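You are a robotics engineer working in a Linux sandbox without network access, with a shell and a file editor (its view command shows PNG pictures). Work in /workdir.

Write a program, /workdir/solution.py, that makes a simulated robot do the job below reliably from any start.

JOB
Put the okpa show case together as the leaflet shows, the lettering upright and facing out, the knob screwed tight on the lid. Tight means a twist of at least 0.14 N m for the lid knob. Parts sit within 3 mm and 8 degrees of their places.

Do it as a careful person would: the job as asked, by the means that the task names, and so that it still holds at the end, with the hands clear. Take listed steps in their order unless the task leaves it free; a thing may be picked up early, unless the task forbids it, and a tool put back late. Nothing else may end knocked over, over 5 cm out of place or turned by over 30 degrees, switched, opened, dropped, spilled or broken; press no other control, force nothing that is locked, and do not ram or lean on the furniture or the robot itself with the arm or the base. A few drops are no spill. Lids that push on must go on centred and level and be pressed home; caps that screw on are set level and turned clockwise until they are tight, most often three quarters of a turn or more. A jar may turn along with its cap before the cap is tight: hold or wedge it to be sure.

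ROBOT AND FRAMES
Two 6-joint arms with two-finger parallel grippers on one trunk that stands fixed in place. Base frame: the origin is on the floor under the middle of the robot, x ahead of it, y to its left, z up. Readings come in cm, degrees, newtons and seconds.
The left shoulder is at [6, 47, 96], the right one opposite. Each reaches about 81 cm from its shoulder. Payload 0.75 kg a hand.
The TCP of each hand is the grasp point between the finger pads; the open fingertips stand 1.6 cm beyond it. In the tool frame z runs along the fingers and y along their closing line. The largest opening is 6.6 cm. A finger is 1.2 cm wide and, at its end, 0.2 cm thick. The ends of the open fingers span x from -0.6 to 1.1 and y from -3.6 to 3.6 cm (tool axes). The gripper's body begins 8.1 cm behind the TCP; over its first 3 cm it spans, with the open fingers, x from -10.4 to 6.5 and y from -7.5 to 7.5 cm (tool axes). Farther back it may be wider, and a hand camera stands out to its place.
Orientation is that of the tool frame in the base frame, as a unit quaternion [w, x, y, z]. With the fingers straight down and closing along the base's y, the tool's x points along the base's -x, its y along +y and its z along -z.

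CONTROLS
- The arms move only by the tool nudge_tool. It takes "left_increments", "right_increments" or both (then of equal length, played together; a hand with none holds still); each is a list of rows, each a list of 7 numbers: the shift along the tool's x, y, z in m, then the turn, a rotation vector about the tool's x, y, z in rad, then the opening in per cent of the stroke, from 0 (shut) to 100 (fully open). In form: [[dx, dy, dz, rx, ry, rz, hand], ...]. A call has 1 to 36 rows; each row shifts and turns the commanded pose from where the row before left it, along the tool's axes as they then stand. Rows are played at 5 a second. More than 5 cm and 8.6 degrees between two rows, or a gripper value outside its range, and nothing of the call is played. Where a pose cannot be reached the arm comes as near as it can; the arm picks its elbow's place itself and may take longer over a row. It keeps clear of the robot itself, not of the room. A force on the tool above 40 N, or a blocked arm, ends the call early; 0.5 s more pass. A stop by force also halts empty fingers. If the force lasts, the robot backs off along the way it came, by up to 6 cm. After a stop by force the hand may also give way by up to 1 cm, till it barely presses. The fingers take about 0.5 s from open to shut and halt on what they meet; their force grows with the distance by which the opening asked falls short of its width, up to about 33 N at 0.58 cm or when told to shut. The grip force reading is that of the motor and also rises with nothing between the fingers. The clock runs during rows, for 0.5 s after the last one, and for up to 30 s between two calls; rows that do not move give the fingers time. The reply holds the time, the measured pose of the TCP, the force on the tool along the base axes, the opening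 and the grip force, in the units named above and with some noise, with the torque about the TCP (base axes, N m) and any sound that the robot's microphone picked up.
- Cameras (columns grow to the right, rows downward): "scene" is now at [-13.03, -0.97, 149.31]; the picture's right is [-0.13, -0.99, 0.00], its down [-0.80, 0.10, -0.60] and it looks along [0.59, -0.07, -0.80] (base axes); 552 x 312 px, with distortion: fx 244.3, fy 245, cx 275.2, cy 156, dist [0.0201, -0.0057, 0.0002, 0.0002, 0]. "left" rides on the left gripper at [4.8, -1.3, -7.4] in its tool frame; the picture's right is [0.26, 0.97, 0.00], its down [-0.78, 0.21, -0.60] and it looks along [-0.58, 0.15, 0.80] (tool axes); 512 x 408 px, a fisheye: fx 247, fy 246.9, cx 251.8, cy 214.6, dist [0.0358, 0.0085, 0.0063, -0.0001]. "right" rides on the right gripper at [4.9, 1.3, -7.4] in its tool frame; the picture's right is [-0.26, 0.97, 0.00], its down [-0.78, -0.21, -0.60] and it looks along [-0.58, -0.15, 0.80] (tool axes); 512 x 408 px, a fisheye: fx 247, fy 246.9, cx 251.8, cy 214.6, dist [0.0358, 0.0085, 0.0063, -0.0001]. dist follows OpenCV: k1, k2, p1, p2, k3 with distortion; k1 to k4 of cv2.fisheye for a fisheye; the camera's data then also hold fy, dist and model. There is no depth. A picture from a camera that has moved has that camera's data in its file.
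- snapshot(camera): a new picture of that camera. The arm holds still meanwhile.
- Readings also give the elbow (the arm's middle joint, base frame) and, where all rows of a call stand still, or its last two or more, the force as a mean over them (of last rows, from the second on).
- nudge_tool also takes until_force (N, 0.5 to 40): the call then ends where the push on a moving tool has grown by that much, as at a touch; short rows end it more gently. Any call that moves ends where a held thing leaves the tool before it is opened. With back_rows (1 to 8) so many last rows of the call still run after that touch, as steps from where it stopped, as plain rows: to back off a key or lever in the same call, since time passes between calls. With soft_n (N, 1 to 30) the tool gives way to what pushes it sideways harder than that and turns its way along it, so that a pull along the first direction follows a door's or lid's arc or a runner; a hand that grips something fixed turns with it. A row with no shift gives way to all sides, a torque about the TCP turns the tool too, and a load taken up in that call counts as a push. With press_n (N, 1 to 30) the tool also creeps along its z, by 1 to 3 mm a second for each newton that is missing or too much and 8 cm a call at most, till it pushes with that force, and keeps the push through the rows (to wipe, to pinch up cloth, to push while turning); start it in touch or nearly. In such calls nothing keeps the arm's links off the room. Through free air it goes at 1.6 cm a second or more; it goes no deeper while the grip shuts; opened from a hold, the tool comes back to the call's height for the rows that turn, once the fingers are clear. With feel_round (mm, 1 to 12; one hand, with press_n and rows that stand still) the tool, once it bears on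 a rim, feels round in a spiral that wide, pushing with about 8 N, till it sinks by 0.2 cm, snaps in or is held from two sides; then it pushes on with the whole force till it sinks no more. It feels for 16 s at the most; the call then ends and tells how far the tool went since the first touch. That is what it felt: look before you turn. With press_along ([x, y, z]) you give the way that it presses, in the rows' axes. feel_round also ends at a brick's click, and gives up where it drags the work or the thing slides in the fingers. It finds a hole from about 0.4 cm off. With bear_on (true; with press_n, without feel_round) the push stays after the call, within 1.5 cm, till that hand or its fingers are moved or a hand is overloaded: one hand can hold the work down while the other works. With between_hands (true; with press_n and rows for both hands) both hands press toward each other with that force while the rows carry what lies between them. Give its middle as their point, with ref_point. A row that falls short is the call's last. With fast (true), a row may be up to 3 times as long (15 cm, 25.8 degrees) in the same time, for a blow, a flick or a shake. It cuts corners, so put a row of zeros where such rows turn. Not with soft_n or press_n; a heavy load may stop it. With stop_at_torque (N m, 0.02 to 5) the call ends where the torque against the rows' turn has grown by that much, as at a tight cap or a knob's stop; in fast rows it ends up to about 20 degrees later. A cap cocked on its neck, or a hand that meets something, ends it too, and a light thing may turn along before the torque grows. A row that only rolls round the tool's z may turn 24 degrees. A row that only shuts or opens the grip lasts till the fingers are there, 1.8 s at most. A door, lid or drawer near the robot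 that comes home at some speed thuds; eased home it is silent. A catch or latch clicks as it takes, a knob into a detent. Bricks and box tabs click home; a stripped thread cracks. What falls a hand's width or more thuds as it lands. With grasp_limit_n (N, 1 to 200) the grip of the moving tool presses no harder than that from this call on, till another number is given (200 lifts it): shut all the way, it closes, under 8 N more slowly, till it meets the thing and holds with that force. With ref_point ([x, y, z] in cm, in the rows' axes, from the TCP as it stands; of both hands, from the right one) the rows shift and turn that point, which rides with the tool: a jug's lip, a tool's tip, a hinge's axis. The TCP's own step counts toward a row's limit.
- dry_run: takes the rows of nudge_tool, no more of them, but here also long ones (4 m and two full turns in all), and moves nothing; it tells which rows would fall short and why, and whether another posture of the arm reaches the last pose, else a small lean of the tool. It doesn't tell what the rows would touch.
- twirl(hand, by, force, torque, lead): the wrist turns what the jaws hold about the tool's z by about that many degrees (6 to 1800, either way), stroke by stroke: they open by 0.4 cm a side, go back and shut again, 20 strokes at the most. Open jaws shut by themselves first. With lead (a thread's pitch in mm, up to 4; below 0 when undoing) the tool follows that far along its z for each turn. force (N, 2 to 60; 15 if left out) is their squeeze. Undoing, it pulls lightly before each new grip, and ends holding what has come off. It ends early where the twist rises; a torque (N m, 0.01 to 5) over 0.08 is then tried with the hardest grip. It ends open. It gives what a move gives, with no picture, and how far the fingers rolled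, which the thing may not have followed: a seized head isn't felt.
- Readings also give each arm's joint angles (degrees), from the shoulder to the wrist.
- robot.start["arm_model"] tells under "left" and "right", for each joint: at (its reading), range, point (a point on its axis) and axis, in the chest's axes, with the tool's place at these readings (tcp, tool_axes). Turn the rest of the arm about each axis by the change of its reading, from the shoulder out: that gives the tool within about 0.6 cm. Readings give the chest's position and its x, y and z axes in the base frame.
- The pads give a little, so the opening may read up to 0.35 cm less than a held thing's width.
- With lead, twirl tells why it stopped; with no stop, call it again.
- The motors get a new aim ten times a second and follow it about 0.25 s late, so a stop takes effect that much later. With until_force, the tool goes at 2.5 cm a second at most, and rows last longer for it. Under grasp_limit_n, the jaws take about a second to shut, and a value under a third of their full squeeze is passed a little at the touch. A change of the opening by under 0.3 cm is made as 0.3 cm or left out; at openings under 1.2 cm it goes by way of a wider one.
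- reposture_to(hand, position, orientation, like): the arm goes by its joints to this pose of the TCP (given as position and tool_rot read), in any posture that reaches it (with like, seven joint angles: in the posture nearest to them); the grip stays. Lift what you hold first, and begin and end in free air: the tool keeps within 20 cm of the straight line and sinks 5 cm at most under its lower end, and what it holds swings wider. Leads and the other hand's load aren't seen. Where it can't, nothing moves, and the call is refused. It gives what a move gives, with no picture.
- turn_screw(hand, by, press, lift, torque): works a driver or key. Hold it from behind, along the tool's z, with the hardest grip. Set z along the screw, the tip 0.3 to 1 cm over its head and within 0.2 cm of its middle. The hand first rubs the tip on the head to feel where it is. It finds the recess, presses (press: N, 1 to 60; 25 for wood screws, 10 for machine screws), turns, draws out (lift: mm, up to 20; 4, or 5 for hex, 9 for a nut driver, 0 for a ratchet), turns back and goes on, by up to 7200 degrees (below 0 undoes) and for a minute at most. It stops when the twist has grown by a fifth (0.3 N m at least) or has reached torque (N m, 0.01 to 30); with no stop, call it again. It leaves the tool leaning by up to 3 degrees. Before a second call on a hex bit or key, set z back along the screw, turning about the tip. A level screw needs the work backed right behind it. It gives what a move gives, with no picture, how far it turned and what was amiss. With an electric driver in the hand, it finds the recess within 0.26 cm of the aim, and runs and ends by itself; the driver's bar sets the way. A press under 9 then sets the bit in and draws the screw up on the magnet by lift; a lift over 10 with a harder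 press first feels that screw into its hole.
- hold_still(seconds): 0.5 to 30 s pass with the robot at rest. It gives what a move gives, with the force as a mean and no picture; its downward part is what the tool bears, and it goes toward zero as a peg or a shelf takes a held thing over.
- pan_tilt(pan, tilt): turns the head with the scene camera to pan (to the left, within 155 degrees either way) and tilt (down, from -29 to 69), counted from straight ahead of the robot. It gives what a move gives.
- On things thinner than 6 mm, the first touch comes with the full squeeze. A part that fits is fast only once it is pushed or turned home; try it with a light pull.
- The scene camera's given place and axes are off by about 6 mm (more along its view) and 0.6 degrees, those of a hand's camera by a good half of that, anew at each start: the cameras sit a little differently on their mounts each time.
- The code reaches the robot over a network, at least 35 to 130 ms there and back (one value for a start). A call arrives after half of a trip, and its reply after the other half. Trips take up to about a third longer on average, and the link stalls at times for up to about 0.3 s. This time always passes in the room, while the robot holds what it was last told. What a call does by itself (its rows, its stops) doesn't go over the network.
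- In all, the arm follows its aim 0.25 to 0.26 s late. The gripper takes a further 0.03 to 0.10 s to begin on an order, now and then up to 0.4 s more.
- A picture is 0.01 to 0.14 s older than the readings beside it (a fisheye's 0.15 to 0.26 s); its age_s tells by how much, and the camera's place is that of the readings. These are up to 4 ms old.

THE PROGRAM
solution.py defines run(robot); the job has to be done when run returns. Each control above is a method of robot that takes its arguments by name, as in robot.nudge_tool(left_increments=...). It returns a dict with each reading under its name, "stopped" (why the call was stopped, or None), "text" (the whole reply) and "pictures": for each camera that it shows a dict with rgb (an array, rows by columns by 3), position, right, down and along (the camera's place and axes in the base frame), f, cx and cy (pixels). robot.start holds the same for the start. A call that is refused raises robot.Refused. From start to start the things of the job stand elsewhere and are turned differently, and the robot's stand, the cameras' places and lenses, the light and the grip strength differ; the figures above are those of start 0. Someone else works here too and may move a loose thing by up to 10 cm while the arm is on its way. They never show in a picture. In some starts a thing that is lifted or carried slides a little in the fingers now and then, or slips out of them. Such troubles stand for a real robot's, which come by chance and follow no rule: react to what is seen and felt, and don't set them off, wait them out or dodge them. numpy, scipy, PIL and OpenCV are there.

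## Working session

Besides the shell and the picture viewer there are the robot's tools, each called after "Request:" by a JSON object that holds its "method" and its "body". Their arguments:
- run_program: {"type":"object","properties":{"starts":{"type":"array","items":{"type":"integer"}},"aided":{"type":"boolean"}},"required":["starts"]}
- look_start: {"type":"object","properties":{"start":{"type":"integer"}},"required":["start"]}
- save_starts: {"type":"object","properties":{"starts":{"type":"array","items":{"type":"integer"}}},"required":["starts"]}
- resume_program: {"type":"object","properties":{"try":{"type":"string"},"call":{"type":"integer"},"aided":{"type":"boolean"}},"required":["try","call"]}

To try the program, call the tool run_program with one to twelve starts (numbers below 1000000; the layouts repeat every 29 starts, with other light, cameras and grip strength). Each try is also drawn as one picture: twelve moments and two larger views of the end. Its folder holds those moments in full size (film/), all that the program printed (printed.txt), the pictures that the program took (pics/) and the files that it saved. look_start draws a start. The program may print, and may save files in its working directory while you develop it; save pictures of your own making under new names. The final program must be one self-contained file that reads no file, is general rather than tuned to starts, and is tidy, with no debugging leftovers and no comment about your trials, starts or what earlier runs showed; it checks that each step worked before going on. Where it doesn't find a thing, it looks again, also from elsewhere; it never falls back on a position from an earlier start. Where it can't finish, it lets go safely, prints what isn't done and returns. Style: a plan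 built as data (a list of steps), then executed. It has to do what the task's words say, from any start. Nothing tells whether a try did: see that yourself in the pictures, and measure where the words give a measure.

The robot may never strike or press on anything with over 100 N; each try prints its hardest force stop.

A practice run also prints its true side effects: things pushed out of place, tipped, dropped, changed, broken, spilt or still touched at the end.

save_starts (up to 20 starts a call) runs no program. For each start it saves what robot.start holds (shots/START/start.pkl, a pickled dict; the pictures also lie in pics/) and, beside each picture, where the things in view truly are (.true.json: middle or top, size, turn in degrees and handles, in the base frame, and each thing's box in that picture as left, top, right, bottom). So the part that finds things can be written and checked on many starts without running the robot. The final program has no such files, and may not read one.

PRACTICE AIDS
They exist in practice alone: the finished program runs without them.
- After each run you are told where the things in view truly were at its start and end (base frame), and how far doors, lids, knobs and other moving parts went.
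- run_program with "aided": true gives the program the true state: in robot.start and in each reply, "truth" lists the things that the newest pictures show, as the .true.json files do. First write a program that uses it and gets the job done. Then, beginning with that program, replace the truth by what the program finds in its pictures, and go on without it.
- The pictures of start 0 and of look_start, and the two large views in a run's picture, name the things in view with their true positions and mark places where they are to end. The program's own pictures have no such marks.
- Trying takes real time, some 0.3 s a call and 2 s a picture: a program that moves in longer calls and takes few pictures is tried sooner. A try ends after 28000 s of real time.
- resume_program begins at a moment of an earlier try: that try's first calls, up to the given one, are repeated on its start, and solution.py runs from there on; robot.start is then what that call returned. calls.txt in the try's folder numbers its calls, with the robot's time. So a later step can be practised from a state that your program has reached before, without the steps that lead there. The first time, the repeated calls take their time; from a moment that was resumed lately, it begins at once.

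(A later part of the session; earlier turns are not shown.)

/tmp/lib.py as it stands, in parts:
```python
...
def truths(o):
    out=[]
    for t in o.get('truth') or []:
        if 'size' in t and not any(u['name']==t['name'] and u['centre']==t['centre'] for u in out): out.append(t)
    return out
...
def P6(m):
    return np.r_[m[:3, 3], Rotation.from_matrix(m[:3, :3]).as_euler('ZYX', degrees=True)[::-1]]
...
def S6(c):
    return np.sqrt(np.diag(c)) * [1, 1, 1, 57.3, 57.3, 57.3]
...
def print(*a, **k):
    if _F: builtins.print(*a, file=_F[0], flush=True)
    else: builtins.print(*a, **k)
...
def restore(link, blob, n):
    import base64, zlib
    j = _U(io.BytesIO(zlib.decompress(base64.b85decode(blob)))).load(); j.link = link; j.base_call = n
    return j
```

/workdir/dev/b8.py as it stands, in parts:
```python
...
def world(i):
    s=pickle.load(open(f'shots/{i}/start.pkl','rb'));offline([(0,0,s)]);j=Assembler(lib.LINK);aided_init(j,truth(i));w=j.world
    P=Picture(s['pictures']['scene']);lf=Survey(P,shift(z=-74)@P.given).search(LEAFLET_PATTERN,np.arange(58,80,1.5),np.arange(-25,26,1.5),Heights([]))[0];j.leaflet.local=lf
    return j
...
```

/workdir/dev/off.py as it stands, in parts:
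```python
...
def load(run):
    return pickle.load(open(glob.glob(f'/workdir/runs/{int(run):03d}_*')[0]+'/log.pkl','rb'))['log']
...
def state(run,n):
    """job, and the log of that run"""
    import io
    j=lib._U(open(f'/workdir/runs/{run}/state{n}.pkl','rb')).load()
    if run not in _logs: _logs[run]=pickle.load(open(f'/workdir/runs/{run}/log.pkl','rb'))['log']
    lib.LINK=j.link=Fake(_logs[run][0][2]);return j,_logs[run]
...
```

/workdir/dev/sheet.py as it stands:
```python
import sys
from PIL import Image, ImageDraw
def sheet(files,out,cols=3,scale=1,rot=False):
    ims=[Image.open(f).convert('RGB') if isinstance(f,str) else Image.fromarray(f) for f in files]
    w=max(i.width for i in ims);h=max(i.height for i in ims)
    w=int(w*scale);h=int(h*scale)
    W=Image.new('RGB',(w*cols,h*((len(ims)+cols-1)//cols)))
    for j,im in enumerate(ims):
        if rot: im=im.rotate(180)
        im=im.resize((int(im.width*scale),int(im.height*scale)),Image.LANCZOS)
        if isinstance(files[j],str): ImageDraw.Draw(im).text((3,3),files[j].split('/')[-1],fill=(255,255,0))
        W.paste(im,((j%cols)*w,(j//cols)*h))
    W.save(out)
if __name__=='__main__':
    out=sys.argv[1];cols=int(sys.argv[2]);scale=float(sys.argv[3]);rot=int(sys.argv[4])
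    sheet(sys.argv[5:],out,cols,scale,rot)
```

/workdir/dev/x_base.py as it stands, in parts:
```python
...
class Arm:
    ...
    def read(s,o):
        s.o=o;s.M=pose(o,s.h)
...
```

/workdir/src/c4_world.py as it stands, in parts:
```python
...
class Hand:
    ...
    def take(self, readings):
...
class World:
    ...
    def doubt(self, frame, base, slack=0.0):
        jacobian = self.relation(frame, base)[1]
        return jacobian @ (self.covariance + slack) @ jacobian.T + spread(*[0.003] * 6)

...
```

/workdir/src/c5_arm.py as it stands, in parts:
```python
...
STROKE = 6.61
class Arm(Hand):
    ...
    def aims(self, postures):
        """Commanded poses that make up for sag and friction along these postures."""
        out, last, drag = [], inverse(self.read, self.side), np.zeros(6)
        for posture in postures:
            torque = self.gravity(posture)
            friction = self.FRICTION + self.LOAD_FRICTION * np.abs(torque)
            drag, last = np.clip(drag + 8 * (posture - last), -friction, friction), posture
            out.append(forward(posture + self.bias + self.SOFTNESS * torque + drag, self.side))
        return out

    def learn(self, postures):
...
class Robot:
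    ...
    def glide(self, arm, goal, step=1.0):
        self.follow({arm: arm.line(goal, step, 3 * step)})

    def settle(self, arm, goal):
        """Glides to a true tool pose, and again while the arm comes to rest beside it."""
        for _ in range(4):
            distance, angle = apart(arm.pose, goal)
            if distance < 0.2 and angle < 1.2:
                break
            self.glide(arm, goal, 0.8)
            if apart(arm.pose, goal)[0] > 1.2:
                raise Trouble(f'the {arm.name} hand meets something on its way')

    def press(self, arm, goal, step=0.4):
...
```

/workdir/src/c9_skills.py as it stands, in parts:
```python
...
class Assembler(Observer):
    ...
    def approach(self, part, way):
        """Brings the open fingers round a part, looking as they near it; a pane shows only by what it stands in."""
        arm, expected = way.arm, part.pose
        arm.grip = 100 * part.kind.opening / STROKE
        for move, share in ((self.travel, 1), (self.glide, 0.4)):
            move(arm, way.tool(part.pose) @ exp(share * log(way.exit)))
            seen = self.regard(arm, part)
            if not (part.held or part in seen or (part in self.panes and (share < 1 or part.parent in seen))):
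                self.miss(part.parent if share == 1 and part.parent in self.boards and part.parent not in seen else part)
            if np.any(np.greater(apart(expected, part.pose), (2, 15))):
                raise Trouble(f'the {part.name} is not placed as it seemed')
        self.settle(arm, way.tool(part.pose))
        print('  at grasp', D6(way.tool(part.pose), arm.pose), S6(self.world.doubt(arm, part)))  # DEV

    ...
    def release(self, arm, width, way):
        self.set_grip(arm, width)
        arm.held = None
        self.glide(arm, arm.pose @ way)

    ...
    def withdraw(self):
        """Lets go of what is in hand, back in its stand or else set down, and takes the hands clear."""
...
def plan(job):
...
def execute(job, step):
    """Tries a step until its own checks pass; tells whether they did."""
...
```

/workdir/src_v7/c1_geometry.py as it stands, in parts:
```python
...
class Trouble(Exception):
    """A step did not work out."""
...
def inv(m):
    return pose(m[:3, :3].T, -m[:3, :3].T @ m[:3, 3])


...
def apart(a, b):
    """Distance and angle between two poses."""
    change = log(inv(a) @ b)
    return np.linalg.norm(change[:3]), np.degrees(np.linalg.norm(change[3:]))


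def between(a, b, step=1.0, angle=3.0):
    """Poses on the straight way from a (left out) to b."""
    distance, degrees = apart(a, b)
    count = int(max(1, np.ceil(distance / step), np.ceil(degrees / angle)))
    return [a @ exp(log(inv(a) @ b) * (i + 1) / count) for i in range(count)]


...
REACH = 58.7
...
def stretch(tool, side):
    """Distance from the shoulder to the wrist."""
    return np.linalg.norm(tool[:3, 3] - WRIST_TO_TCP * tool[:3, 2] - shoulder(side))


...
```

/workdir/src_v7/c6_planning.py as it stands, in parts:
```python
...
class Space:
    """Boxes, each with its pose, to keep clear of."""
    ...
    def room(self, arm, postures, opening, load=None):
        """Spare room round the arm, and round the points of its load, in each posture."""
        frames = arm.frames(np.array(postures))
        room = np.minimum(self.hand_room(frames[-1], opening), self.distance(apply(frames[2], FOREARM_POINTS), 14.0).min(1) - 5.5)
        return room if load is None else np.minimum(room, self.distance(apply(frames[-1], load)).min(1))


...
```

```bash
cd /workdir; for d in runs/032*; do echo $d $(grep -c "^stroke" $d/dev.txt) $(grep "twist" $d/dev.txt | awk '{printf "%s ",$2}') $(grep screwed $d/dev.txt | cut -c1-75); done; grep -n "DONE\|TROUBLE" runs/032_start85/dev.txt | tail -14; awk '/DONE.*short pane 2/{f=1} f' runs/032_start85/dev.txt | cut -c1-260 | head -70
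```

```text
runs/032_start76 6 0.22 0.25 0.32 0.28 0.35 0.34 0.28 0.29 0.45 screwed [ 0.14 -0.01 -0.02 0.08 -0.07 -0.32] [-0.11 -0.08 2.78] [([41.6,
runs/032_start77 6 0.22 0.25 0.24 0.24 0.29 0.26 0.30 0.30 0.29 0.43 screwed [ 0.07 0.08 -0.04 0.01 -0. -0.03] [0.02 0.06 2.74] [([41.4, 7.3
runs/032_start78 6 0.22 0.17 0.26 0.31 0.30 0.30 0.21 0.27 0.29 0.39 0.56 screwed [ 0.1 0.03 -0.04 0.07 0.21 -0.38] [-0.18 0.07 2.7 ] [([41.6,
runs/032_start79 6 0.15 0.19 0.19 0.20 0.19 0.23 0.25 0.11 0.23 0.20 0.28 0.28 0.28 0.30 0.28 0.31 0.36 0.50 screwed [-0. 0.03 0.11 0.02 0.02 -0.45] [-0.04 -0.04 2.75] [([41.3,
runs/032_start80 6 0.20 0.22 0.23 0.23 0.22 0.31 0.27 0.26 0.30 0.29 0.31 0.42 screwed [ 0.07 0.02 -0.03 0.04 -0. -0.02] [0.02 0.01 2.8 ] [([41.6, -8.
runs/032_start81 6 0.23 0.25 0.27 0.23 0.28 0.30 0.28 0.30 0.30 0.31 0.32 0.37 0.56 screwed [ 0.06 0.09 -0.04 -0.02 0.07 -0.02] [-0.02 0.04 2.74] [([37.1,
runs/032_start82 6 0.08 0.19 0.23 0.21 0.23 0.27 0.28 0.27 0.29 0.31 0.32 0.32 0.31 0.43 screwed [ 0.02 0.08 -0.04 -0.04 0.01 -0.16] [-0.09 0.15 2.79] [([37.1,
runs/032_start84 6 0.16 0.21 0.19 0.20 0.23 0.16 0.22 0.21 0.25 0.30 0.23 0.30 0.27 0.28 0.32 0.31 0.30 0.42 screwed [ 0.02 -0.01 -0.05 0.03 -0.02 -0.03] [0. 0.02 2.74] [([38.1, 6.8
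runs/032_start85 0
runs/032_start86 6 0.17 0.26 0.26 0.30 0.42 screwed [ 0.04 0.01 -0.04 0.01 0.06 0.47] [0.03 0.04 2.79] [([38.1, -6.
runs/032_start87 6 0.21 0.17 0.24 0.22 0.26 0.28 0.29 0.26 0.29 0.48 screwed [-0.02 -0.02 -0.05 -0.01 -0.03 -0.5 ] [ 0.16 -0.01 2.8 ] [([38.8,
runs/032_start88 6 0.20 0.26 0.26 0.26 0.27 0.31 0.27 0.29 0.28 0.45 screwed [-0.03 0.05 -0.04 0.04 0.04 -0.02] [0.02 0.04 2.69] [([36.9, -6.
63:DONE 127 stand post 2 in the plinth cpu 31
83:DONE 160 stand post 3 in the plinth cpu 43
103:DONE 194 stand post 4 in the plinth cpu 59
135:DONE 250 slide in short pane 1 cpu 80
166:DONE 290 slide in short pane 2 cpu 91
170:TROUBLE 298 ['fit', 'carry_out', 'take_up', 'fetch', 'grab', 'approach', 'settle']
173:TROUBLE 307 ['fit', 'carry_out', 'take_up', 'fetch', 'grab', 'approach', 'settle']
175:TROUBLE 308 ['recover', 'press', 'play', 'f', 'call', '_answer']
177:TROUBLE 309 ['recover', 'press', 'play', 'f', 'call', '_answer']
179:TROUBLE 310 ['recover', 'press', 'play', 'f', 'call', '_answer']
181:TROUBLE 311 ['recover', 'press', 'play', 'f', 'call', '_answer']
183:TROUBLE 312 ['recover', 'press', 'play', 'f', 'call', '_answer']
185:TROUBLE 313 ['recover', 'press', 'play', 'f', 'call', '_answer']
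187:TROUBLE 314 ['recover', 'press', 'play', 'f', 'call', '_answer']
DONE 290 slide in short pane 2 cpu 91
  truth [{'name': 'short pane', 'centre': [29.9, 5.5, 82.9], 'yaw': -94.0, 'tilt': 0, 'foot_top_z': [76.6, 89.2]}] [ 30.28   5.98  76.68  -0.04  -0.08 -92.8 ]
plain pane    cost 5.5 seat [0. 8.] | r tilt 40 at [ 4.5  0.  10.4] c1.1 => l tilt 20^ at [-1.5  0.   9.6] c0.0 via [  37.    9. -120.]
slide in the plain long pane: the right hand meets something on its way
TROUBLE 298 ['fit', 'carry_out', 'take_up', 'fetch', 'grab', 'approach', 'settle']
plain pane    cost 5.7 seat [0. 8.] | r tilt 30 at [ 3.   0.  10.4] c1.2 => l tilt 30^ at [-3.   0.   9.6] c0.0 via [  37.    9. -120.]
slide in the plain long pane: the right hand meets something on its way
TROUBLE 307 ['fit', 'carry_out', 'take_up', 'fetch', 'grab', 'approach', 'settle']
slide in the plain long pane: row 1 steps farther than a row can; nothing moved
TROUBLE 308 ['recover', 'press', 'play', 'f', 'call', '_answer']
slide in the plain long pane: row 1 steps farther than a row can; nothing moved
TROUBLE 309 ['recover', 'press', 'play', 'f', 'call', '_answer']
slide in the plain long pane: row 1 steps farther than a row can; nothing moved
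TROUBLE 310 ['recover', 'press', 'play', 'f', 'call', '_answer']
slide in the plain long pane: row 1 steps farther than a row can; nothing moved
TROUBLE 311 ['recover', 'press', 'play', 'f', 'call', '_answer']
slide in the plain long pane: row 1 steps farther than a row can; nothing moved
TROUBLE 312 ['recover', 'press', 'play', 'f', 'call', '_answer']
slide in the plain long pane: row 1 steps farther than a row can; nothing moved
TROUBLE 313 ['recover', 'press', 'play', 'f', 'call', '_answer']
slide in the plain long pane: row 1 steps farther than a row can; nothing moved
TROUBLE 314 ['recover', 'press', 'play', 'f', 'call', '_answer']
take the hands clear: row 1 steps farther than a row can; nothing moved
Not done: slide in the plain long pane; slide in the lettered pane, lettering outward; set the top frame on the posts; lay the lid in the frame; set the knob on the stud; screw the knob tight
```

```bash
cd /workdir && cat dev/calls.py; python3 dev/calls.py 32 start85 288 312 | cut -c1-250; python3 dev/lv.py runs/032_start85 3 0.8 293 295 302 304
```

```text
import sys,pickle,glob,numpy as np
run=glob.glob(f'/workdir/runs/{int(sys.argv[1]):03d}_*{sys.argv[2]}')[0];log=pickle.load(open(run+'/log.pkl','rb'))['log']
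for i in range(int(sys.argv[3]),min(int(sys.argv[4])+1,len(log))):
    n,k,o=log[i]
    if n=='snapshot': print(i,'snap',k['camera']);continue
    s=f"{i} {n[:6]} t{o['t']:.0f} "
    for a in('left','right'):
        m=len(k.get(a+'_increments',[]))
        if m or k.get('hand')==a: s+=f"{a[0]}{m} p{np.round(o[a+'_position'],1).tolist()} f{o[a+'_contact_force']} tq{o[a+'_ft_torque']} o{o[a+'_opening']} g{o[a+'_gripper_force']} "
    print(s,[l[:150] for l in o['text'].split('\n') if not l.startswith(('t:','left_','right_','chest','head')) and 'allow a turn' not in l] or '')
288 snap left
289 snap left
290 snap right
291 nudge_ t467 l18 p[30.1, 39.6, 105.9] f[-0.9, -0.2, -1.1] tq[0.02, -0.06, 0.06] o6.58 g0.1  
292 nudge_ t471 r17 p[29.1, -40.9, 105.2] f[1.8, 1.0, 2.6] tq[0.03, -0.06, 0.02] o6.58 g0.1  
293 snap scene
294 nudge_ t482 r15 p[61.1, -35.6, 89.9] f[-6.2, -1.0, -0.2] tq[-0.02, 0.06, 0.0] o1.89 g0.1  
295 snap right
296 nudge_ t483 r4 p[61.6, -35.5, 88.7] f[-6.7, -3.4, 15.5] tq[-0.03, -0.12, -0.09] o1.85 g0.0  
297 snap right
298 nudge_ t485 r6 p[62.2, -35.4, 88.6] f[-13.5, -5.4, 26.6] tq[0.06, -0.08, 0.01] o1.78 g0.1  
299 hold_s t487  
300 nudge_ t489 r9 p[62.2, -37.3, 92.0] f[0.8, -0.1, -2.3] tq[0.03, -0.05, 0.04] o1.89 g0.1  
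301 nudge_ t493 r15 p[29.8, -40.9, 104.9] f[3.0, 0.1, 0.9] tq[0.0, 0.0, 0.04] o6.58 g0.1  
302 snap scene
303 nudge_ t499 r15 p[61.3, -37.8, 90.7] f[-5.9, -0.3, 0.7] tq[-0.03, 0.09, -0.01] o1.89 g0.1  
304 snap right
305 nudge_ t501 r6 p[61.9, -36.6, 88.8] f[-6.5, -6.3, 15.5] tq[-0.06, -0.02, -0.07] o1.82 g0.0  
306 snap right
307 nudge_ t503 r7 p[63.0, -36.2, 88.7] f[-8.2, -9.3, 29.4] tq[-0.1, -0.14, -0.08] o1.78 g0.0  
308 hold_s t505  
309 hold_s t507  
310 hold_s t508  
311 hold_s t510  
312 hold_s t512  
```

View /workdir/pics/a.png

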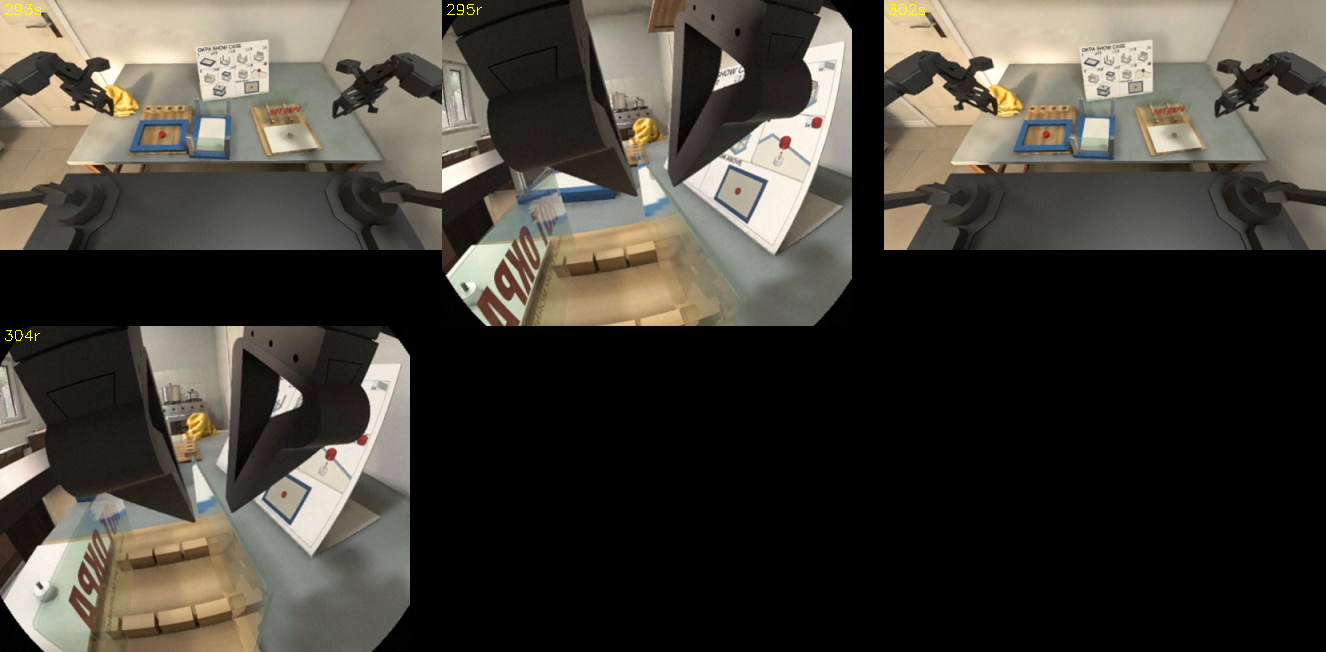

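```bash
cd /workdir && sed -n 150,200p src/c8_job.py; sed -n 1,135p src/c6_planning.py
```

```text
    def travel(self, arm, goal):
        """Goes to a true tool pose by a clear way; the other arm steps aside if it has to."""
        other = self.other(arm)
        if other.held is None and Space(arm_boxes(other)).room(arm, [arm.posture(goal)], STROKE, self.load(arm))[0] < 3:
            self.park(other)
        try:
            self.drive(arm, goal, (2.5,))
        except NoWay:
            if other.held is None:
                self.park(other)
            self.drive(arm, goal)

    def holds(self, kind, grasps, rest, rise, space, drops=(0.0,), leans=(0.0,)):
        """All holds with these grasps on a part at a resting pose, by arm and number of the grasp."""
        found = {}
        for arm, (i, (grasp, _)), lean in itertools.product(self.arms, enumerate(grasps), leans):
            if not (lean and (arm, i) in found and found[arm, i].cost < 1.5):
                way = hold(arm, kind, grasp, rest, rise, space, drops, lean)
                if way is not None and ((arm, i) not in found or way.cost < found[arm, i].cost):
                    found[arm, i] = way
        return found

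    def transfer(self, part, base, seats, depth):
        """The best way to bring a part, from where it rests or from the hand, to one of these seats; with no base, into the other hand."""
        kind, space, grasps = part.kind, self.space([part]), part.kind.grasps
        if part.held:
            grasps = grasps + [(inv(part.local), 0.0)]
            picks = {(part.parent, len(grasps) - 1): Hold(part.parent, inv(part.local), 0.0, PARTING)}
        else:
            picks = self.holds(kind, grasps, part.pose, part.rise + 1, space, leans=kind.leans)
        costs = [cost + part.tried[grasp.tobytes()] for grasp, cost in grasps]
        places = [(seat, key, place) for seat in seats
                  for key, place in self.holds(kind, grasps, base.pose @ seat, depth + HOVER, space, kind.drops).items()]
        best = min((Transfer(part, base, seat, depth, picks[key], place, costs[key[1]] + picks[key].cost + place.cost)
                    for seat, key, place in places if key in picks), key=lambda option: option.cost, default=None)
        if base is None:
            places = [(None, (arm, k), Hold(arm, grasp, 0.0, PARTING)) for arm in self.arms for k, (grasp, _) in enumerate(grasps)]
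        relays = [(RELAY_COST + 0.6 * costs[i] + pick.cost + costs[k] + place.cost, k, seat, pick, place)
                  for (arm, i), pick in picks.items() for seat, (taker, k), place in places if arm is not taker and k < len(kind.grasps)]
        tries = 0
        for cost, k, seat, pick, place in sorted(relays, key=lambda relay: relay[0]):
            if tries > 60 or (best is not None and best.cost < cost):
                break
            if sharing(kind, pick.grasp)[k]:
                tries, at = tries + 1, meeting(kind, pick, place, space, part.fallen)
                if at is not None:
                    return Transfer(part, base, seat, depth, pick, place, cost, at)
        return best

    def goal_for_plinth(self):
        """Each part goes in best by the arm that fetches it; the panes' rack leaves only some of their grasps free."""
# ---------------------------------------------------------------------------------------- planning

PLATFORM = block(25, 70, 0, 84, x=-5.5)
TABLE = block(60, 150, -5, 0, x=75)
UPPER_ARM_BOX, FOREARM_BOX = block(5.5, 4.5, -12, 33, x=2.5), block(18, 3.5, -3.5, 3.5, x=15)
BODY_POINTS = np.vstack([box_points(*box, 2.6) for box in GRIPPER_BOXES])
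DETOUR_COST = np.array([8.0, 0.0, 1.5])
FOREARM_POINTS = np.linspace((0, 0, 0), (FOREARM, 0, 0), 8)


def hand_points(opening):
    """Points on the gripper, in the tool frame, and the room that each of them needs."""
    sections = np.array([finger_corners(opening, side) for side in (1, -1)]).reshape(2, 3, 4, 3)
    rings = np.concatenate([np.linspace(sections[:, 0], sections[:, 1], 7), sections[None, :, 2]])
    fingers = np.concatenate([rings, (rings[:, :, :2] + rings[:, :, 2:]) / 2], 2).reshape(-1, 3)
    return np.vstack([fingers, BODY_POINTS]), np.r_[np.interp(fingers[:, 2], (-4.5, 1.5), (0.5, 0.1)), np.full(len(BODY_POINTS), 0.9)]


def gripper_boxes(tool, opening):
    return [(tool, box) for box in GRIPPER_BOXES + [block(2.7, opening / 2 + 3, -8.1, -3), block(1.5, opening / 2 + 1.5, -3, 1.6)]]


def arm_boxes(arm, joints=None):
    frames = arm.frames(arm.joints if joints is None else joints)
    return [(frames[1], UPPER_ARM_BOX), (frames[2], FOREARM_BOX)] + gripper_boxes(frames[-1], arm.opening)


def boxes_of(thing, at=None):
    return [(thing.pose if at is None else at, box) for box in thing.shape.boxes]


class Space:
    """Boxes, each with its pose, to keep clear of."""

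    def __init__(self, boxes):
        self.backs = np.array([inv(at @ shift(*(low + high) / 2)) for at, (low, high) in boxes]).reshape(-1, 4, 4)
        self.halves = np.array([(high - low) / 2 for _, (low, high) in boxes]).reshape(-1, 3)

    def distance(self, points, limit=5.0):
        """For each row of points, the distance of each point from the nearest box."""
        out = np.full(points.shape[:-1], limit)
        middle = points.mean(1)
        radius = np.linalg.norm(points - middle[:, None], axis=2).max(1)
        near = np.linalg.norm(np.maximum(np.abs(apply(self.backs, middle)) - self.halves[:, None], 0), axis=2) < radius + limit
        for back, half, rows in itertools.compress(zip(self.backs, self.halves, near), near.any(1)):
            x, y, z = np.moveaxis(np.abs(apply(back, points[rows])) - half, -1, 0)
            outside = np.sqrt(np.maximum(x, 0) ** 2 + np.maximum(y, 0) ** 2 + np.maximum(z, 0) ** 2)
            out[rows] = np.minimum(out[rows], outside + np.minimum(np.maximum(np.maximum(x, y), z), 0))
        return out

    def drop(self, points):
        """How far these points can be lowered before they meet something."""
        depths = np.arange(0, 40, 0.25)
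        return depths[np.argmax(self.distance(points - depths[:, None, None] * Z).min(1) < 0.15)]

    def hand_room(self, tools, opening):
        points, need = hand_points(opening)
        return (self.distance(apply(np.reshape(tools, (-1, 4, 4)), points)) - need).min(1)

    def room(self, arm, postures, opening, load=None):
        """Spare room round the arm, and round the points of its load, in each posture."""
        frames = arm.frames(np.array(postures))
        room = np.minimum(self.hand_room(frames[-1], opening), self.distance(apply(frames[2], FOREARM_POINTS), 14.0).min(1) - 5.5)
        return room if load is None else np.minimum(room, self.distance(apply(frames[-1], load)).min(1))


def strain(arm, postures):
    """A cost for each posture that is zero in comfort and infinite out of range."""
    q = np.atleast_2d(postures)
    elbow = np.minimum(q[:, 2], q[:, 2] + arm.offsets[2])
    margin = np.min([(elbow - 25) / 26, (150 - q[:, 2]) / 15, (q[:, 1] + 80) / 15, (66 - q[:, 1]) / 10, (q[:, 4] - 12) / 15,
                     (120 - q[:, 4]) / 15, (120 - np.abs(q[:, 3])) / 30, (168 - np.abs(q[:, 5])) / 15, (100 - np.abs(q[:, 0])) / 15], 0)
    return np.where(margin > 0, 1.5 * (1 - np.minimum(margin, 1)) ** 2 + (np.maximum(42 - elbow, 0) / 7) ** 2, np.inf)


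def raised(arm, tool, most):
    """The tool pose lifted by as much of this height as the arm reaches."""
    lifted = (shift(z=height) @ tool for height in np.linspace(most, 0, 8))
    return next((at for at in lifted if stretch(at, arm.side) < REACH + 1.3 and strain(arm, arm.posture(at))[0] < 5), tool)


def vias(arm, tool):
    """Postures near a tool pose: higher, nearer to the shoulder or the robot, and aside in the plane of the pads."""
    ways = [unit(way * [1, 1, 0]) for way in (shoulder(arm.side) - tool[:3, 3], -X, np.cross(tool[:3, 1], Z), np.cross(Z, tool[:3, 1]))]
    moves = [up * Z for up in (5, 10, 17)] + [up * Z + far * way for up in (0, 4, 10, 17) for far in (6, 13, 20) for way in ways]
    return [arm.posture(shift(*move) @ tool) for move in moves if stretch(shift(*move) @ tool, arm.side) < REACH + 0.7]


def route(arm, goal, space, opening, load, margin):
    """Waypoints (postures) from where the arm is to a true tool pose, clear of everything by up to this margin, or None."""
    ends = [inverse(arm.read, arm.side), arm.posture(goal)]
    end_places = forward(np.array(ends), arm.side)[:, :3, 3]
    end_rooms = space.room(arm, ends, opening, load)

    def clear(postures):
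        away = np.linalg.norm(forward(postures, arm.side)[:, None, :3, 3] - end_places, axis=2)
        need = np.minimum(margin, (np.minimum(0.8 * end_rooms, end_rooms - 0.15) + 0.06 * margin * away).min(1))
        return space.room(arm, postures, opening, load) >= need

    def passable(a, b):
        postures = np.linspace(a, b, int(np.abs(b - a).max() / 2.0) + 3)
        return clear(postures[1::5]).all() and clear(postures).all()

    if passable(*ends):
        return ends
    random = np.random.default_rng(1)
    loose = [ends[0] + (ends[1] - ends[0]) * random.uniform(0, 1, 6) + random.normal([0, -12, 5, 0, 0, 0], [14, 14, 16, 15, 18, 15])
             for _ in range(60)]
    nodes = np.array(vias(arm, arm.pose) + vias(arm, goal) + loose)
    nodes = np.vstack([ends, nodes[np.isfinite(strain(arm, nodes)) & clear(nodes)]])
    length = np.linalg.norm((nodes[:, None] - nodes) * [1, 1, 0.7, 0.3, 0.4, 0.2], axis=2) + 6
    if load is not None:
        length += np.maximum(forward(nodes, arm.side)[:, :3, 3] - end_places.max(0), 0) @ DETOUR_COST
    length[0, 1], checked = np.inf, set()
    for _ in range(1500):
        previous = dijkstra(length, indices=0, return_predecessors=True)[1]
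        if previous[1] < 0:
            break
        path = [1]
        while path[0] != 0:
            path.insert(0, previous[path[0]])
        legs = list(zip(path, path[1:]))
        for leg in legs[-1:] + legs[:-1]:
            if leg not in checked and not passable(*nodes[list(leg)]):
                length[leg] = np.inf
                break
            checked.add(leg)
        else:
            return list(nodes[path])
    return None


@dataclass
class Kind:
    """How parts of one kind are held: grasps (tool pose in the part's frame, cost), and sizes."""
```

```bash
cd /workdir && export OMP_NUM_THREADS=1 && cat dev/off.py; cat > /tmp/a.py <<'E'
exec(open('/workdir/dev/off.py').read())
import pickle
log=pickle.load(open('/workdir/runs/032_start85/log.pkl','rb'))['log']
for n in (298,307):
    j=state('032_start85',n);arm=j.right;p=j.plain
    print(n,'pane',P6(p.pose),'hand in pane',P6(inv(p.pose)@arm.pose),S6(j.world.doubt(arm,p)),'offs',arm.offsets,'bias',arm.bias)
    for c in ((294,296,298) if n==298 else (303,305,307)):
        o=log[c][2];arm.take(o)
        print(c,P6(inv(p.pose)@arm.pose),arm.joints,stretch(arm.pose,-1))
    for c in ((295,297) if n==298 else (304,306)):
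        print(c,[(t['name'],t['centre'],t['yaw'],t['tilt']) for t in truths(log[c][2]) if 'plain' in t['name'] or 'pane board' in t['name']])
print(REACH)
for c in (294,296,298,303,305,307): print(c,np.round(np.array(log[c][1]['right_increments'])[:,:3].sum(0)*100,2))
E
python3 /tmp/a.py; sed -n 135,260p src/c6_planning.py
```

```text
"""offline helpers: exec the development build and walk a log"""
import glob,pickle,sys,os
os.chdir('/workdir');sys.path.insert(0,'/workdir/dev')
_src=''.join(open(f).read() for f in sorted(glob.glob('src/c*.py'))+['dev/common.py','dev/tail.py'])
open('/tmp/lib.py','w').write(_src);sys.path.insert(0,'/tmp')
import lib
from lib import *
from builtins import print
from sheet import sheet
def load(run):
    return pickle.load(open(glob.glob(f'/workdir/runs/{int(run):03d}_*')[0]+'/log.pkl','rb'))['log']
class Fake:
    Refused=Exception
    def __init__(s,start): s.start=start;s.log=[0]
def offline(log):
    lib.LINK=Fake(log[0][2]);lib.VERBOSE=0;World.seen=World.jumped=lambda *a:None
    return Robot(lib.LINK)
def overlay(pic,C,shape,solids=(),scale=2,box=None,col=(0,255,0),img=None,spacing=3):
    if img is None: img=cv2.resize(pic.rgb.astype(np.uint8),None,fx=scale,fy=scale,interpolation=cv2.INTER_CUBIC)
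    p=probes(shape,C,pic,solids,spacing)
    if p is not None:
        for u in (pic.project(apply(inv(C),p.point))+.5)*scale-.5: cv2.circle(img,(int(u[0]+.5),int(u[1]+.5)),0 if scale<3 else 1,col,-1)
    return img
def dims(make,d,views,its=8,sd=.15,verbose=True):
    """views: (picture, C, cov, other solids)"""
    d=np.array(d,float);d0=d.copy()
    for it in range(its):
        H=np.eye(len(d))/sd**2;g=-(d-d0)/sd**2;sh=make(d);st=[];out=[]
        for pic,C,cov,sol in views:
            so=sol+[box_planes(*b) for b in sh.screens]
            m=match(pic,sh,C,cov,so)
            if m is None or m.found.sum()<10: out.append(None);continue
            out.append(m);p=m.probe;px,n,offs,G,L=scan(pic,m.camera,p,3);e,q=nearest_edges(offs,G,L)
            t=np.array([np.linalg.norm(x-sh.edges[k].start)/np.linalg.norm(sh.edges[k].end-sh.edges[k].start) for x,k in zip(p.point,p.edge)])
            def pr(s,x):
                P=np.array([s.edges[k].start*(1-u)+s.edges[k].end*u for k,u in zip(p.edge,t)]);return (pic.project(apply(inv(m.camera@exp(x)),P))*n).sum(1)
            b=pr(sh,np.zeros(6));Jd=np.array([pr(make(d+1e-4*v),np.zeros(6))-b for v in np.eye(len(d))]).T/1e-4;Jc=np.array([pr(sh,1e-5*v)-b for v in np.eye(6)]).T/1e-5
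            w=np.minimum(1,8/np.bincount(p.edge)[p.edge])*q**2/(1+(e/(1.5 if it<3 else .7))**2)**2/.3**2;pri=np.linalg.inv(cov)
            Hc=Jc.T@(Jc*w[:,None])+pri;Xc=Jc.T@(Jd*w[:,None])
            H+=Jd.T@(Jd*w[:,None])-Xc.T@np.linalg.solve(Hc,Xc);g+=Jd.T@(w*e)-Xc.T@np.linalg.solve(Hc,Jc.T@(w*e)-pri@log(inv(C)@m.camera))
            st.append((m.share,np.sqrt(np.mean(e[m.found]**2))))
        d=d+np.linalg.solve(H,g)
        if verbose and it in(0,its-2,its-1): print(np.round(d,3).tolist(),np.mean(st,0),len(st))
    print(' sd',np.round(np.sqrt(np.diag(np.linalg.inv(H))),3).tolist());return d,out

_logs={}
def state(run,n):
    """job, and the log of that run"""
    import io
    j=lib._U(open(f'/workdir/runs/{run}/state{n}.pkl','rb')).load()
    if run not in _logs: _logs[run]=pickle.load(open(f'/workdir/runs/{run}/log.pkl','rb'))['log']
    lib.LINK=j.link=Fake(_logs[run][0][2]);return j,_logs[run]
def picture_at(log,n):
    while log[n][0]!='snapshot': n-=1
    c=log[n][1]['camera'];return Picture(log[n][2]['pictures'][c]),c
    """How parts of one kind are held: grasps (tool pose in the part's frame, cost), and sizes."""
    shape: Shape
    grasps: list
    width: float
    opening: float
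    stand_depth: float
    seat_depth: float
    give: float
    feet: list
    sights: list
    face: tuple = (0, 0, 0)
    drops: tuple = (0.0,)
    leans: tuple = (0.0,)
    pivots: tuple = (0, 9, -9, 18, -18)
    shares: dict = field(default_factory=dict)


def make_kind(shape, grasps, width, opening, *more, **named):
    space = Space([(np.eye(4), box) for box in shape.boxes])
    rooms = space.hand_room([grasp for grasp, _ in grasps], width + 1.3)
    return Kind(shape, [grasp for grasp, room in zip(grasps, rooms) if room > 0], width, opening, *more, **named)


def slants(azimuths, tilts, best=0):
    """Tool orientations and their costs; the camera sees the work best from the low side."""
    return [(pointing(azimuth, tilt, roll), ((tilt + (best if roll else -best)) / 40) ** 2 + 0.3 * bool(roll))
            for azimuth in azimuths for tilt in tilts for roll in (0, 180) if tilt or not roll]


def stacked(outline, *heights):
    return [(x, y, z) for x, y in outline for z in heights]


def post_kind():
    """The shallow, slanted grasps, from either end, are for a post that lies on its side."""
    ways = slants((0, 90, 180, 270), range(0, 71, 10))
    ways += [(slant @ shift(z=-1), cost + 1) for slant, cost in slants((0, 90, 180, 270), range(50, 91, 10))]
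    grasps = [(shift(z=height) @ slant, cost + extra) for height, extra in ((12.3, 0.1), (10.5, 0), (7.5, 0.2)) for slant, cost in ways]
    grasps += [(POST_FLIP @ grasp, cost + 1) for grasp, cost in grasps if grasp[2, 2] > -0.8 and grasp[2, 3] > 9]
    return make_kind(post_shape(), grasps, 2 * POST_HALF, 3.8, RACK_TOP - BOARD_TOP, SOCKET_DEPTH, 0.5, oblong(0.8, 0.8),
                     stacked(oblong(1.3, 1.3), SOCKET_DEPTH + 0.1, 4.5, 10))


def pane_kind(half_length):
    grasps = [(shift(x, 0, PANE_HEIGHT - depth) @ slant, cost + extra + (x / 5) ** 2) for depth, extra in ((3.0, 0), (2.2, 0.3), (1.3, 0.8))
              for x in (0, 1.5, -1.5, 3, -3, 4.5, -4.5) for slant, cost in slants((0, 180), range(0, 61, 10))]
    return make_kind(pane_shape(half_length), grasps, 2 * PANE_HALF, 1.9, COMB_TOP - BOARD_TOP, POST_LENGTH - SOCKET_DEPTH, 0.5,
                     oblong(half_length, 0), stacked(oblong(half_length, 0)[:2], 15, 18, 22) + [(0, 0, 12.6), (0, 0, 6)],
                     Y, (0.0, 1.0, 2.0, 3.0), (0.0, 3.0))


def down_to(height, slant, aside=0.0):
    """A grasp on an upright axis with the fingertips just across it and their lowest point at this height."""
    sine = np.linalg.norm(slant[:2, 2])
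    tool = slant @ shift(-max(aside, 0.6 * sine), 0, sine - 1.56)
    return shift(z=height - apply(tool, finger_corners(0, 1)[:4])[:, 2].min()) @ tool


def frame_kind():
    bars = [(shift(x, side * SOCKET_AT[1]), (0, 180), (x / 6) ** 2) for side in (1, -1) for x in (0, 3, -3, 6, -6)]
    bars += [(shift(side * SOCKET_AT[0], y), (90, 270), 0.8 + (y / 5) ** 2) for side in (1, -1) for y in (0, 3, -3)]
    grasps = [(at @ down_to(0.3, slant, 0.3), 2 * cost + extra) for at, azimuths, extra in bars
              for slant, cost in slants(azimuths, range(0, 41, 10))]
    return make_kind(frame_shape(), grasps, CASE_HALF[0] - FRAME_INNER[0], 5.2, 0.5, FRAME_SOCKET, 2.0, oblong(*SOCKET_AT),
                     stacked(oblong(CASE_HALF[0] + 0.3, CASE_HALF[1] + 0.3), 0, 3))


def lid_kind():
    grasps = [(down_to(LID_PLATE[1] + 0.25, slant, 0.25), cost) for slant, cost in slants(range(0, 360, 15), range(0, 51, 10))]
    return make_kind(lid_shape(), grasps, 2 * BOSS_RADIUS, 4.8, 0.5, LID_PLATE[0], 3.0, oblong(*LID_PLUG),
                     stacked(oblong(*SOCKET_AT), 0.9, 3), Z)


def knob_kind():
    """Seen from straight above, the knob does not show how it leans in the fingers."""
    grasps = [(down_to(0.45, slant), 2 * cost) for slant, cost in slants(range(0, 360, 18), range(0, 51, 10), 30)]
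    return make_kind(knob_shape(), grasps, 2 * KNOB_RADIUS, 5.4, 0.5, STUD_TOP - THREAD_START, 10.0, [(0, 0)],
                     stacked(oblong(1.5, 1.5), -1.6, 0.6, 2.5), pivots=(0,))


@dataclass
class Hold:
    """A way for one arm to have a part in hand where it rests: let go this far above, and leave by this move."""
    arm: Arm
    grasp: np.ndarray
    cost: float
    exit: np.ndarray
    drop: float = 0.0
    lean: float = 0.0

    def tool(self, rest):
        return rest @ turn('x', self.lean) @ self.grasp


PARTING = shift(z=-7.5)
EXITS = [PARTING] + [shift(side * x, 0, z) for x, z in ((3.5, -4), (0, -4.5), (4.5, -6), (4, -1), (6, -3.5)) for side in ((1, -1) if x else (1,))]


def hold(arm, kind, grasp, rest, rise, space, drops, lean):
    """The hold with this grasp on a part that rests at this pose and has to rise so far, or None."""
    rest = rest @ turn('x', lean)
    if stretch(shift(z=rise) @ rest @ grasp, arm.side) > REACH + 1.3:
        return None
    itself = Space([(rest, box) for box in kind.shape.boxes])
    for drop in drops:
        tool = shift(z=drop) @ rest @ grasp
        postures = [arm.posture(shift(z=height) @ rest @ grasp) for height in np.linspace(drop, rise, 4)]
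        cost = strain(arm, postures).max()
        if not np.isfinite(cost) or np.ptp(postures, axis=0).max() > 60:
            return None
        room, best, least = space.room(arm, postures, kind.opening).min(), None, np.inf
        for way in EXITS if room > 0 else ():
            out = [arm.posture(tool @ shift(*share * way[:3, 3])) for share in (1, 0.35)]
            effort = max(cost, strain(arm, out).max())
            if (effort < least - 0.3 and np.abs(out[0] - postures[0]).max() < 45 and space.room(arm, out, kind.opening).min() > 0
                    and itself.hand_room([tool @ way], kind.width)[0] > 1.2):
                best, least = way, effort
                if least < cost + 0.5:
                    break
        if best is not None:
            return Hold(arm, grasp, least + 0.35 * drop + 0.6 * max(0.0, 1 - room) + lean / 3, best, drop, lean)
    return None


def sharing(kind, grasp):
    """Which of a kind's grasps leave room for a hand with this one, also as either of them backs off."""Traceback (most recent call last):
  File "/tmp/a.py", line 5, in <module>
    j=state('032_start85',n);arm=j.right;p=j.plain
                                 ^^^^^^^
AttributeError: 'tuple' object has no attribute 'right'
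```

```bash
cd /workdir && export OMP_NUM_THREADS=1 && sed -i "s/j=state('032_start85',n);/j=state('032_start85',n)[0];/" /tmp/a.py && python3 /tmp/a.py
```

```text
298 pane [ 62.63 -30.53  74.86   0.02  -0.02 -82.2 ] hand in pane [   4.77    0.19   14.23 -171.16   41.07    5.34] [0.14 0.14 0.12 0.44 0.17 0.51] offs [-0.35  0.45 -0.63  3.01 -2.34 -3.75] bias [ 0.35  2.09 -0.07 -1.14 -0.38  0.07]
294 [   4.73   -0.99   15.45 -176.49   39.88    1.87] [ -0.6  52.1  45.5  36.7  89.9 -99.2] 58.04296894614556
296 [   4.69   -0.45   14.27 -173.58   40.98    3.55] [  -0.9   52.8   47.    38.4   86.9 -102.2] 57.77521675286404
298 [   4.7     0.18   14.24 -171.18   41.1     5.4 ] [  -1.    53.6   45.7   39.    86.3 -103.4] 57.987788779667575
295 [('long plain pane', [61.7, -31.0, 81.2], -83.0, 0), ('pane board', [47.1, -32.9, 75.5], -83.0, 0)]
297 [('long plain pane', [61.9, -31.0, 81.2], -83.0, 3), ('pane board', [47.1, -32.9, 75.5], -83.0, 0)]
307 pane [ 62.68 -30.47  74.87   0.03  -0.02 -82.06] hand in pane [   5.55    0.59   14.21 -171.67   30.37    1.85] [0.16 0.15 0.1  0.48 0.19 0.49] offs [-0.32  0.28 -0.37  2.96 -2.36 -3.61] bias [ 1.48  2.42  0.2  -0.66 -0.35 -0.14]
303 [   6.84   -1.33   16.15 -177.38   29.6     1.04] [  0.3  50.4  43.5  26.5  90.9 -96.3] 58.26624585751748
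305 [   5.7    -0.47   14.3  -175.58   29.85    1.4 ] [  1.3  51.4  45.4  27.3  86.3 -97. ] 58.03261205184853
307 [   5.52    0.59   14.22 -171.66   30.37    1.9 ] [  1.3  50.9  46.9  28.7  81.9 -98.1] 57.77107968994284
304 [('long plain pane', [61.9, -31.0, 81.2], -82.0, 0), ('pane board', [47.3, -32.9, 75.5], -82.0, 0)]
306 [('long plain pane', [62.1, -30.9, 81.2], -82.0, 3), ('pane board', [47.3, -32.9, 75.5], -82.0, 0)]
58.7
294 [-15.44 -21.58  13.96]
296 [ 1.35 -0.03  3.14]
298 [ 1.48 -0.32  1.76]
303 [-15.84 -21.8   13.4 ]
305 [-0.83 -0.26  4.89]
307 [-0.3   0.03  3.65]
```

```bash
cd /workdir && grep -n "kind.opening\|Hold(" src/*.py && sed -n 260,292p src/c6_planning.py
```

```text
src/c6_planning.py:245:        room, best, least = space.room(arm, postures, kind.opening).min(), None, np.inf
src/c6_planning.py:249:            if (effort < least - 0.3 and np.abs(out[0] - postures[0]).max() < 45 and space.room(arm, out, kind.opening).min() > 0
src/c6_planning.py:255:            return Hold(arm, grasp, least + 0.35 * drop + 0.6 * max(0.0, 1 - room) + lean / 3, best, drop, lean)
src/c6_planning.py:264:            free[free] = Space(gripper_boxes(own, kind.opening)).hand_room(others[free], kind.opening) > 0.8
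src/c6_planning.py:281:        if min(space.room(giver.arm, giving, kind.opening).min(), space.room(taker.arm, taking, kind.opening).min(),
src/c6_planning.py:282:               Space(arm_boxes(giver.arm, giving[0])[:2]).room(taker.arm, taking, kind.opening).min()) > 2:
src/c8_job.py:177:            picks = {(part.parent, len(grasps) - 1): Hold(part.parent, inv(part.local), 0.0, PARTING)}
src/c8_job.py:186:            places = [(None, (arm, k), Hold(arm, grasp, 0.0, PARTING)) for arm in self.arms for k, (grasp, _) in enumerate(grasps)]
src/c9_skills.py:20:        arm.grip = 100 * part.kind.opening / STROKE
src/c9_skills.py:36:            self.release(arm, kind.opening, way.exit)
src/c9_skills.py:81:            self.release(arm, part.kind.opening, way.exit)
src/c9_skills.py:93:        self.release(giver, part.kind.opening, PARTING)
src/c9_skills.py:226:        self.release(arm, part.kind.opening, move.place.exit)
src/c9_skills.py:291:        self.set_grip(arm, knob.kind.opening)
src/c9_skills.py:424:                self.release(arm, part.kind.opening, PARTING)
    """Which of a kind's grasps leave room for a hand with this one, also as either of them backs off."""
    if grasp.tobytes() not in kind.shares:
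        grasps, free = np.array([other for other, _ in kind.grasps]), np.ones(len(kind.grasps), bool)
        for own, others in ((grasp, grasps), (grasp, grasps @ PARTING), (grasp @ PARTING, grasps)):
            free[free] = Space(gripper_boxes(own, kind.opening)).hand_room(others[free], kind.opening) > 0.8
        kind.shares[grasp.tobytes()] = free
    return kind.shares[grasp.tobytes()]


def meeting(kind, giver, taker, space, may_lean):
    """A pose in the air at which one arm can hand a part to the other, or None; leaning, it has both hands pointing down alike."""
    options, (way, middle) = [], (giver.grasp + taker.grasp)[:3, 2:].T / 2
    leaning = shift(z=9) @ pose(Rotation.align_vectors([-Z], [way + 0.01 * X])[0].as_matrix()) @ shift(*-middle)
    for x, y, yaw in itertools.product((30, 37, 44), (-9, 0, 9), range(0, 360, 20)):
        at = flat(x, y, 93.5, yaw) @ (leaning if may_lean else np.eye(4))
        if max(stretch(at @ h.grasp, h.arm.side) for h in (giver, taker)) < REACH - 1:
            postures = [[h.arm.posture(at @ h.grasp @ way) for way in (np.eye(4), PARTING)] for h in (giver, taker)]
            cost = (44 - x) / 25 + sum(strain(h.arm, q).max() + abs(q[0][3]) / 200 for h, q in zip((giver, taker), postures))
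            if np.isfinite(cost):
                options.append((cost, at, postures))
    for cost, at, (giving, taking) in sorted(options, key=lambda option: option[0])[:5]:
        if min(space.room(giver.arm, giving, kind.opening).min(), space.room(taker.arm, taking, kind.opening).min(),
               Space(arm_boxes(giver.arm, giving[0])[:2]).room(taker.arm, taking, kind.opening).min()) > 2:
            return at
    return None


POST_SEATS = [flat(*SOCKET_AT * corner, PLINTH_TOP - SOCKET_DEPTH, 180 + 90 * i) for i, corner in enumerate(CORNERS)]
SHORT_SEATS = [flat(side * SOCKET_AT[0], 0, PLINTH_TOP, side * 90) for side in (1, -1)]
LONG_SEATS = [flat(0, side * SOCKET_AT[1], PLINTH_TOP, 90 + side * 90) for side in (1, -1)]
FRAME_SEAT = shift(z=PLINTH_TOP - SOCKET_DEPTH + POST_LENGTH - FRAME_SOCKET)
LID_SEAT = shift(z=FRAME_HEIGHT - LID_PLATE[0])
KNOB_SEAT = shift(z=THREAD_START)
```

```bash
cd /workdir && python3 - <<'E'
p='src/c6_planning.py';s=open(p).read()
s=s.replace('''    shares: dict = field(default_factory=dict)
''','''    shares: dict = field(default_factory=dict)

    def gape(self, lean):
        """The fingers open wider round a part that they will pull into a lean."""
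        return self.opening + 0.45 * lean
''')
s=s.replace("    itself = Space([(rest, box) for box in kind.shape.boxes])\n","    itself, opening = Space([(rest, box) for box in kind.shape.boxes]), kind.gape(lean)\n")
s=s.replace("space.room(arm, postures, kind.opening).min(), None","space.room(arm, postures, opening).min(), None")
s=s.replace("space.room(arm, out, kind.opening).min() > 0","space.room(arm, out, opening).min() > 0")
open(p,'w').write(s)
p='src/c9_skills.py';s=open(p).read()
s=s.replace("arm.grip = 100 * part.kind.opening / STROKE","arm.grip = 100 * part.kind.gape(way.lean) / STROKE")
s=s.replace("self.release(arm, kind.opening, way.exit)","self.release(arm, kind.gape(way.lean), way.exit)")
s=s.replace("            self.release(arm, part.kind.opening, way.exit)\n            raise Trouble(f'the {part.name} did not come free')","            self.release(arm, part.kind.gape(way.lean), way.exit)\n            raise Trouble(f'the {part.name} did not come free')")
s=s.replace("((self.travel, 1), (self.glide, 0.4))","((self.travel, 1), (self.reach, 0.4))")
open(p,'w').write(s)
p='src/c5_arm.py';s=open(p).read()
s=s.replace('''    def settle(self, arm, goal):
        """Glides to a true tool pose, and again while the arm comes to rest beside it."""
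''','''    def reach(self, arm, goal):
        """Glides to a true tool pose close to things, and makes sure that nothing held the hand back."""
        self.glide(arm, goal, 0.8)
        if apart(arm.pose, goal)[0] > 1.2:
            raise Trouble(f'the {arm.name} hand meets something on its way')

    def settle(self, arm, goal):
        """Reaches for a true tool pose, and again while the arm comes to rest beside it."""
''')
s=s.replace('''            self.glide(arm, goal, 0.8)
            if apart(arm.pose, goal)[0] > 1.2:
                raise Trouble(f'the {arm.name} hand meets something on its way')
''','''            self.reach(arm, goal)
''')
s=s.replace('''self.SOFTNESS * torque + drag, self.side))
        return out
''','''self.SOFTNESS * torque + drag, self.side))
        return between(self.aim, out[0], 4.5, 8) + out[1:]
''')
open(p,'w').write(s)
E
grep -n "def reach" -B2 -A18 src/c5_arm.py; cat > dev/k8.py <<'E'
def main(link):
    job = restore(link, BLOB, CALL)
    for step in plan(job)[8:10]: execute(job, step)
    job.withdraw()
E
dev/exp.sh 032_start85 290 dev/k8.py; grep -h "at grasp" runs/032*/dev.txt | wc -l; grep -h "lean" dev/common.py | head -2
```

```text
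95-        self.follow({arm: arm.line(goal, step, 3 * step)})
96-
97:    def reach(self, arm, goal):
98-        """Glides to a true tool pose close to things, and makes sure that nothing held the hand back."""
99-        self.glide(arm, goal, 0.8)
100-        if apart(arm.pose, goal)[0] > 1.2:
101-            raise Trouble(f'the {arm.name} hand meets something on its way')
102-
103-    def settle(self, arm, goal):
104-        """Reaches for a true tool pose, and again while the arm comes to rest beside it."""
105-        for _ in range(4):
106-            distance, angle = apart(arm.pose, goal)
107-            if distance < 0.2 and angle < 1.2:
108-                break
109-            self.reach(arm, goal)
110-
111-    def press(self, arm, goal, step=0.4):
112-        """A straight move that may meet something."""
113-        self.play({arm: arm.aims(arm.line(goal, step, 2))})
114-
115-    def roll(self, arm, degrees, step, **limits):
158
```

Request:
{"method": "resume_program", "body": {"try": "032_start85", "call": 290, "aided": true}}

```text
start 85: the program ran to its end; ended at 638 s after 98 calls; force stops 0; side effects: none; picture: runs/033_start85/film.png
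truly, at the start (base frame, cm): show case plinth middle [49.7, -0.3, 75.3], turned -23.0 degrees; corner post middle [59.2, 41.2, 82.6], turned 91.0 degrees; corner post middle [59.3, 35.2, 82.6], turned -89.0 degrees; corner post middle [59.4, 29.2, 82.6], turned -179.0 degrees; corner post middle [59.5, 23.2, 82.6], turned 1.0 degrees; top frame middle [41.4, 30.5, 75.8], turned -89.0 degrees; lettered pane middle [50.7, -32.4, 81.2], turned -83.0 degrees; short pane middle [54.4, -32.0, 81.2], turned -83.0 degrees; short pane middle [58.0, -31.5, 81.2], turned -83.0 degrees; long plain pane middle [61.7, -31.0, 81.2], turned -83.0 degrees; show case lid middle [39.4, -33.9, 76.8], turned -83.0 degrees; lid knob middle [41.4, 30.0, 76.1], turned 91.0 degrees; post board middle [46.9, 30.5, 75.3], turned -89.0 degrees
truly, at the end (base frame, cm): show case plinth middle [41.5, 4.9, 75.3], turned -3.0 degrees; corner post middle [53.5, 12.1, 82.3], turned 177.0 degrees; corner post middle [29.5, -2.5, 82.3], turned -4.0 degrees; corner post middle [52.5, -3.8, 82.3], turned 87.0 degrees; corner post middle [30.5, 13.5, 82.3], turned -94.0 degrees; top frame middle [41.4, 30.5, 75.8], turned -89.0 degrees; lettered pane middle [40.9, -3.2, 82.9], turned -3.0 degrees; short pane middle [52.9, 4.1, 82.9], turned -93.0 degrees; short pane middle [29.9, 5.5, 82.9], turned -94.0 degrees; long plain pane middle [42.0, 12.8, 82.9], turned -3.0 degrees; show case lid middle [39.1, -34.0, 76.8], turned -83.0 degrees; lid knob middle [41.4, 30.0, 76.1], turned 91.0 degrees; pane board middle [46.8, -33.0, 75.5], turned -83.0 degrees; post board middle [46.9, 30.5, 75.3], turned -89.0 degrees
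```

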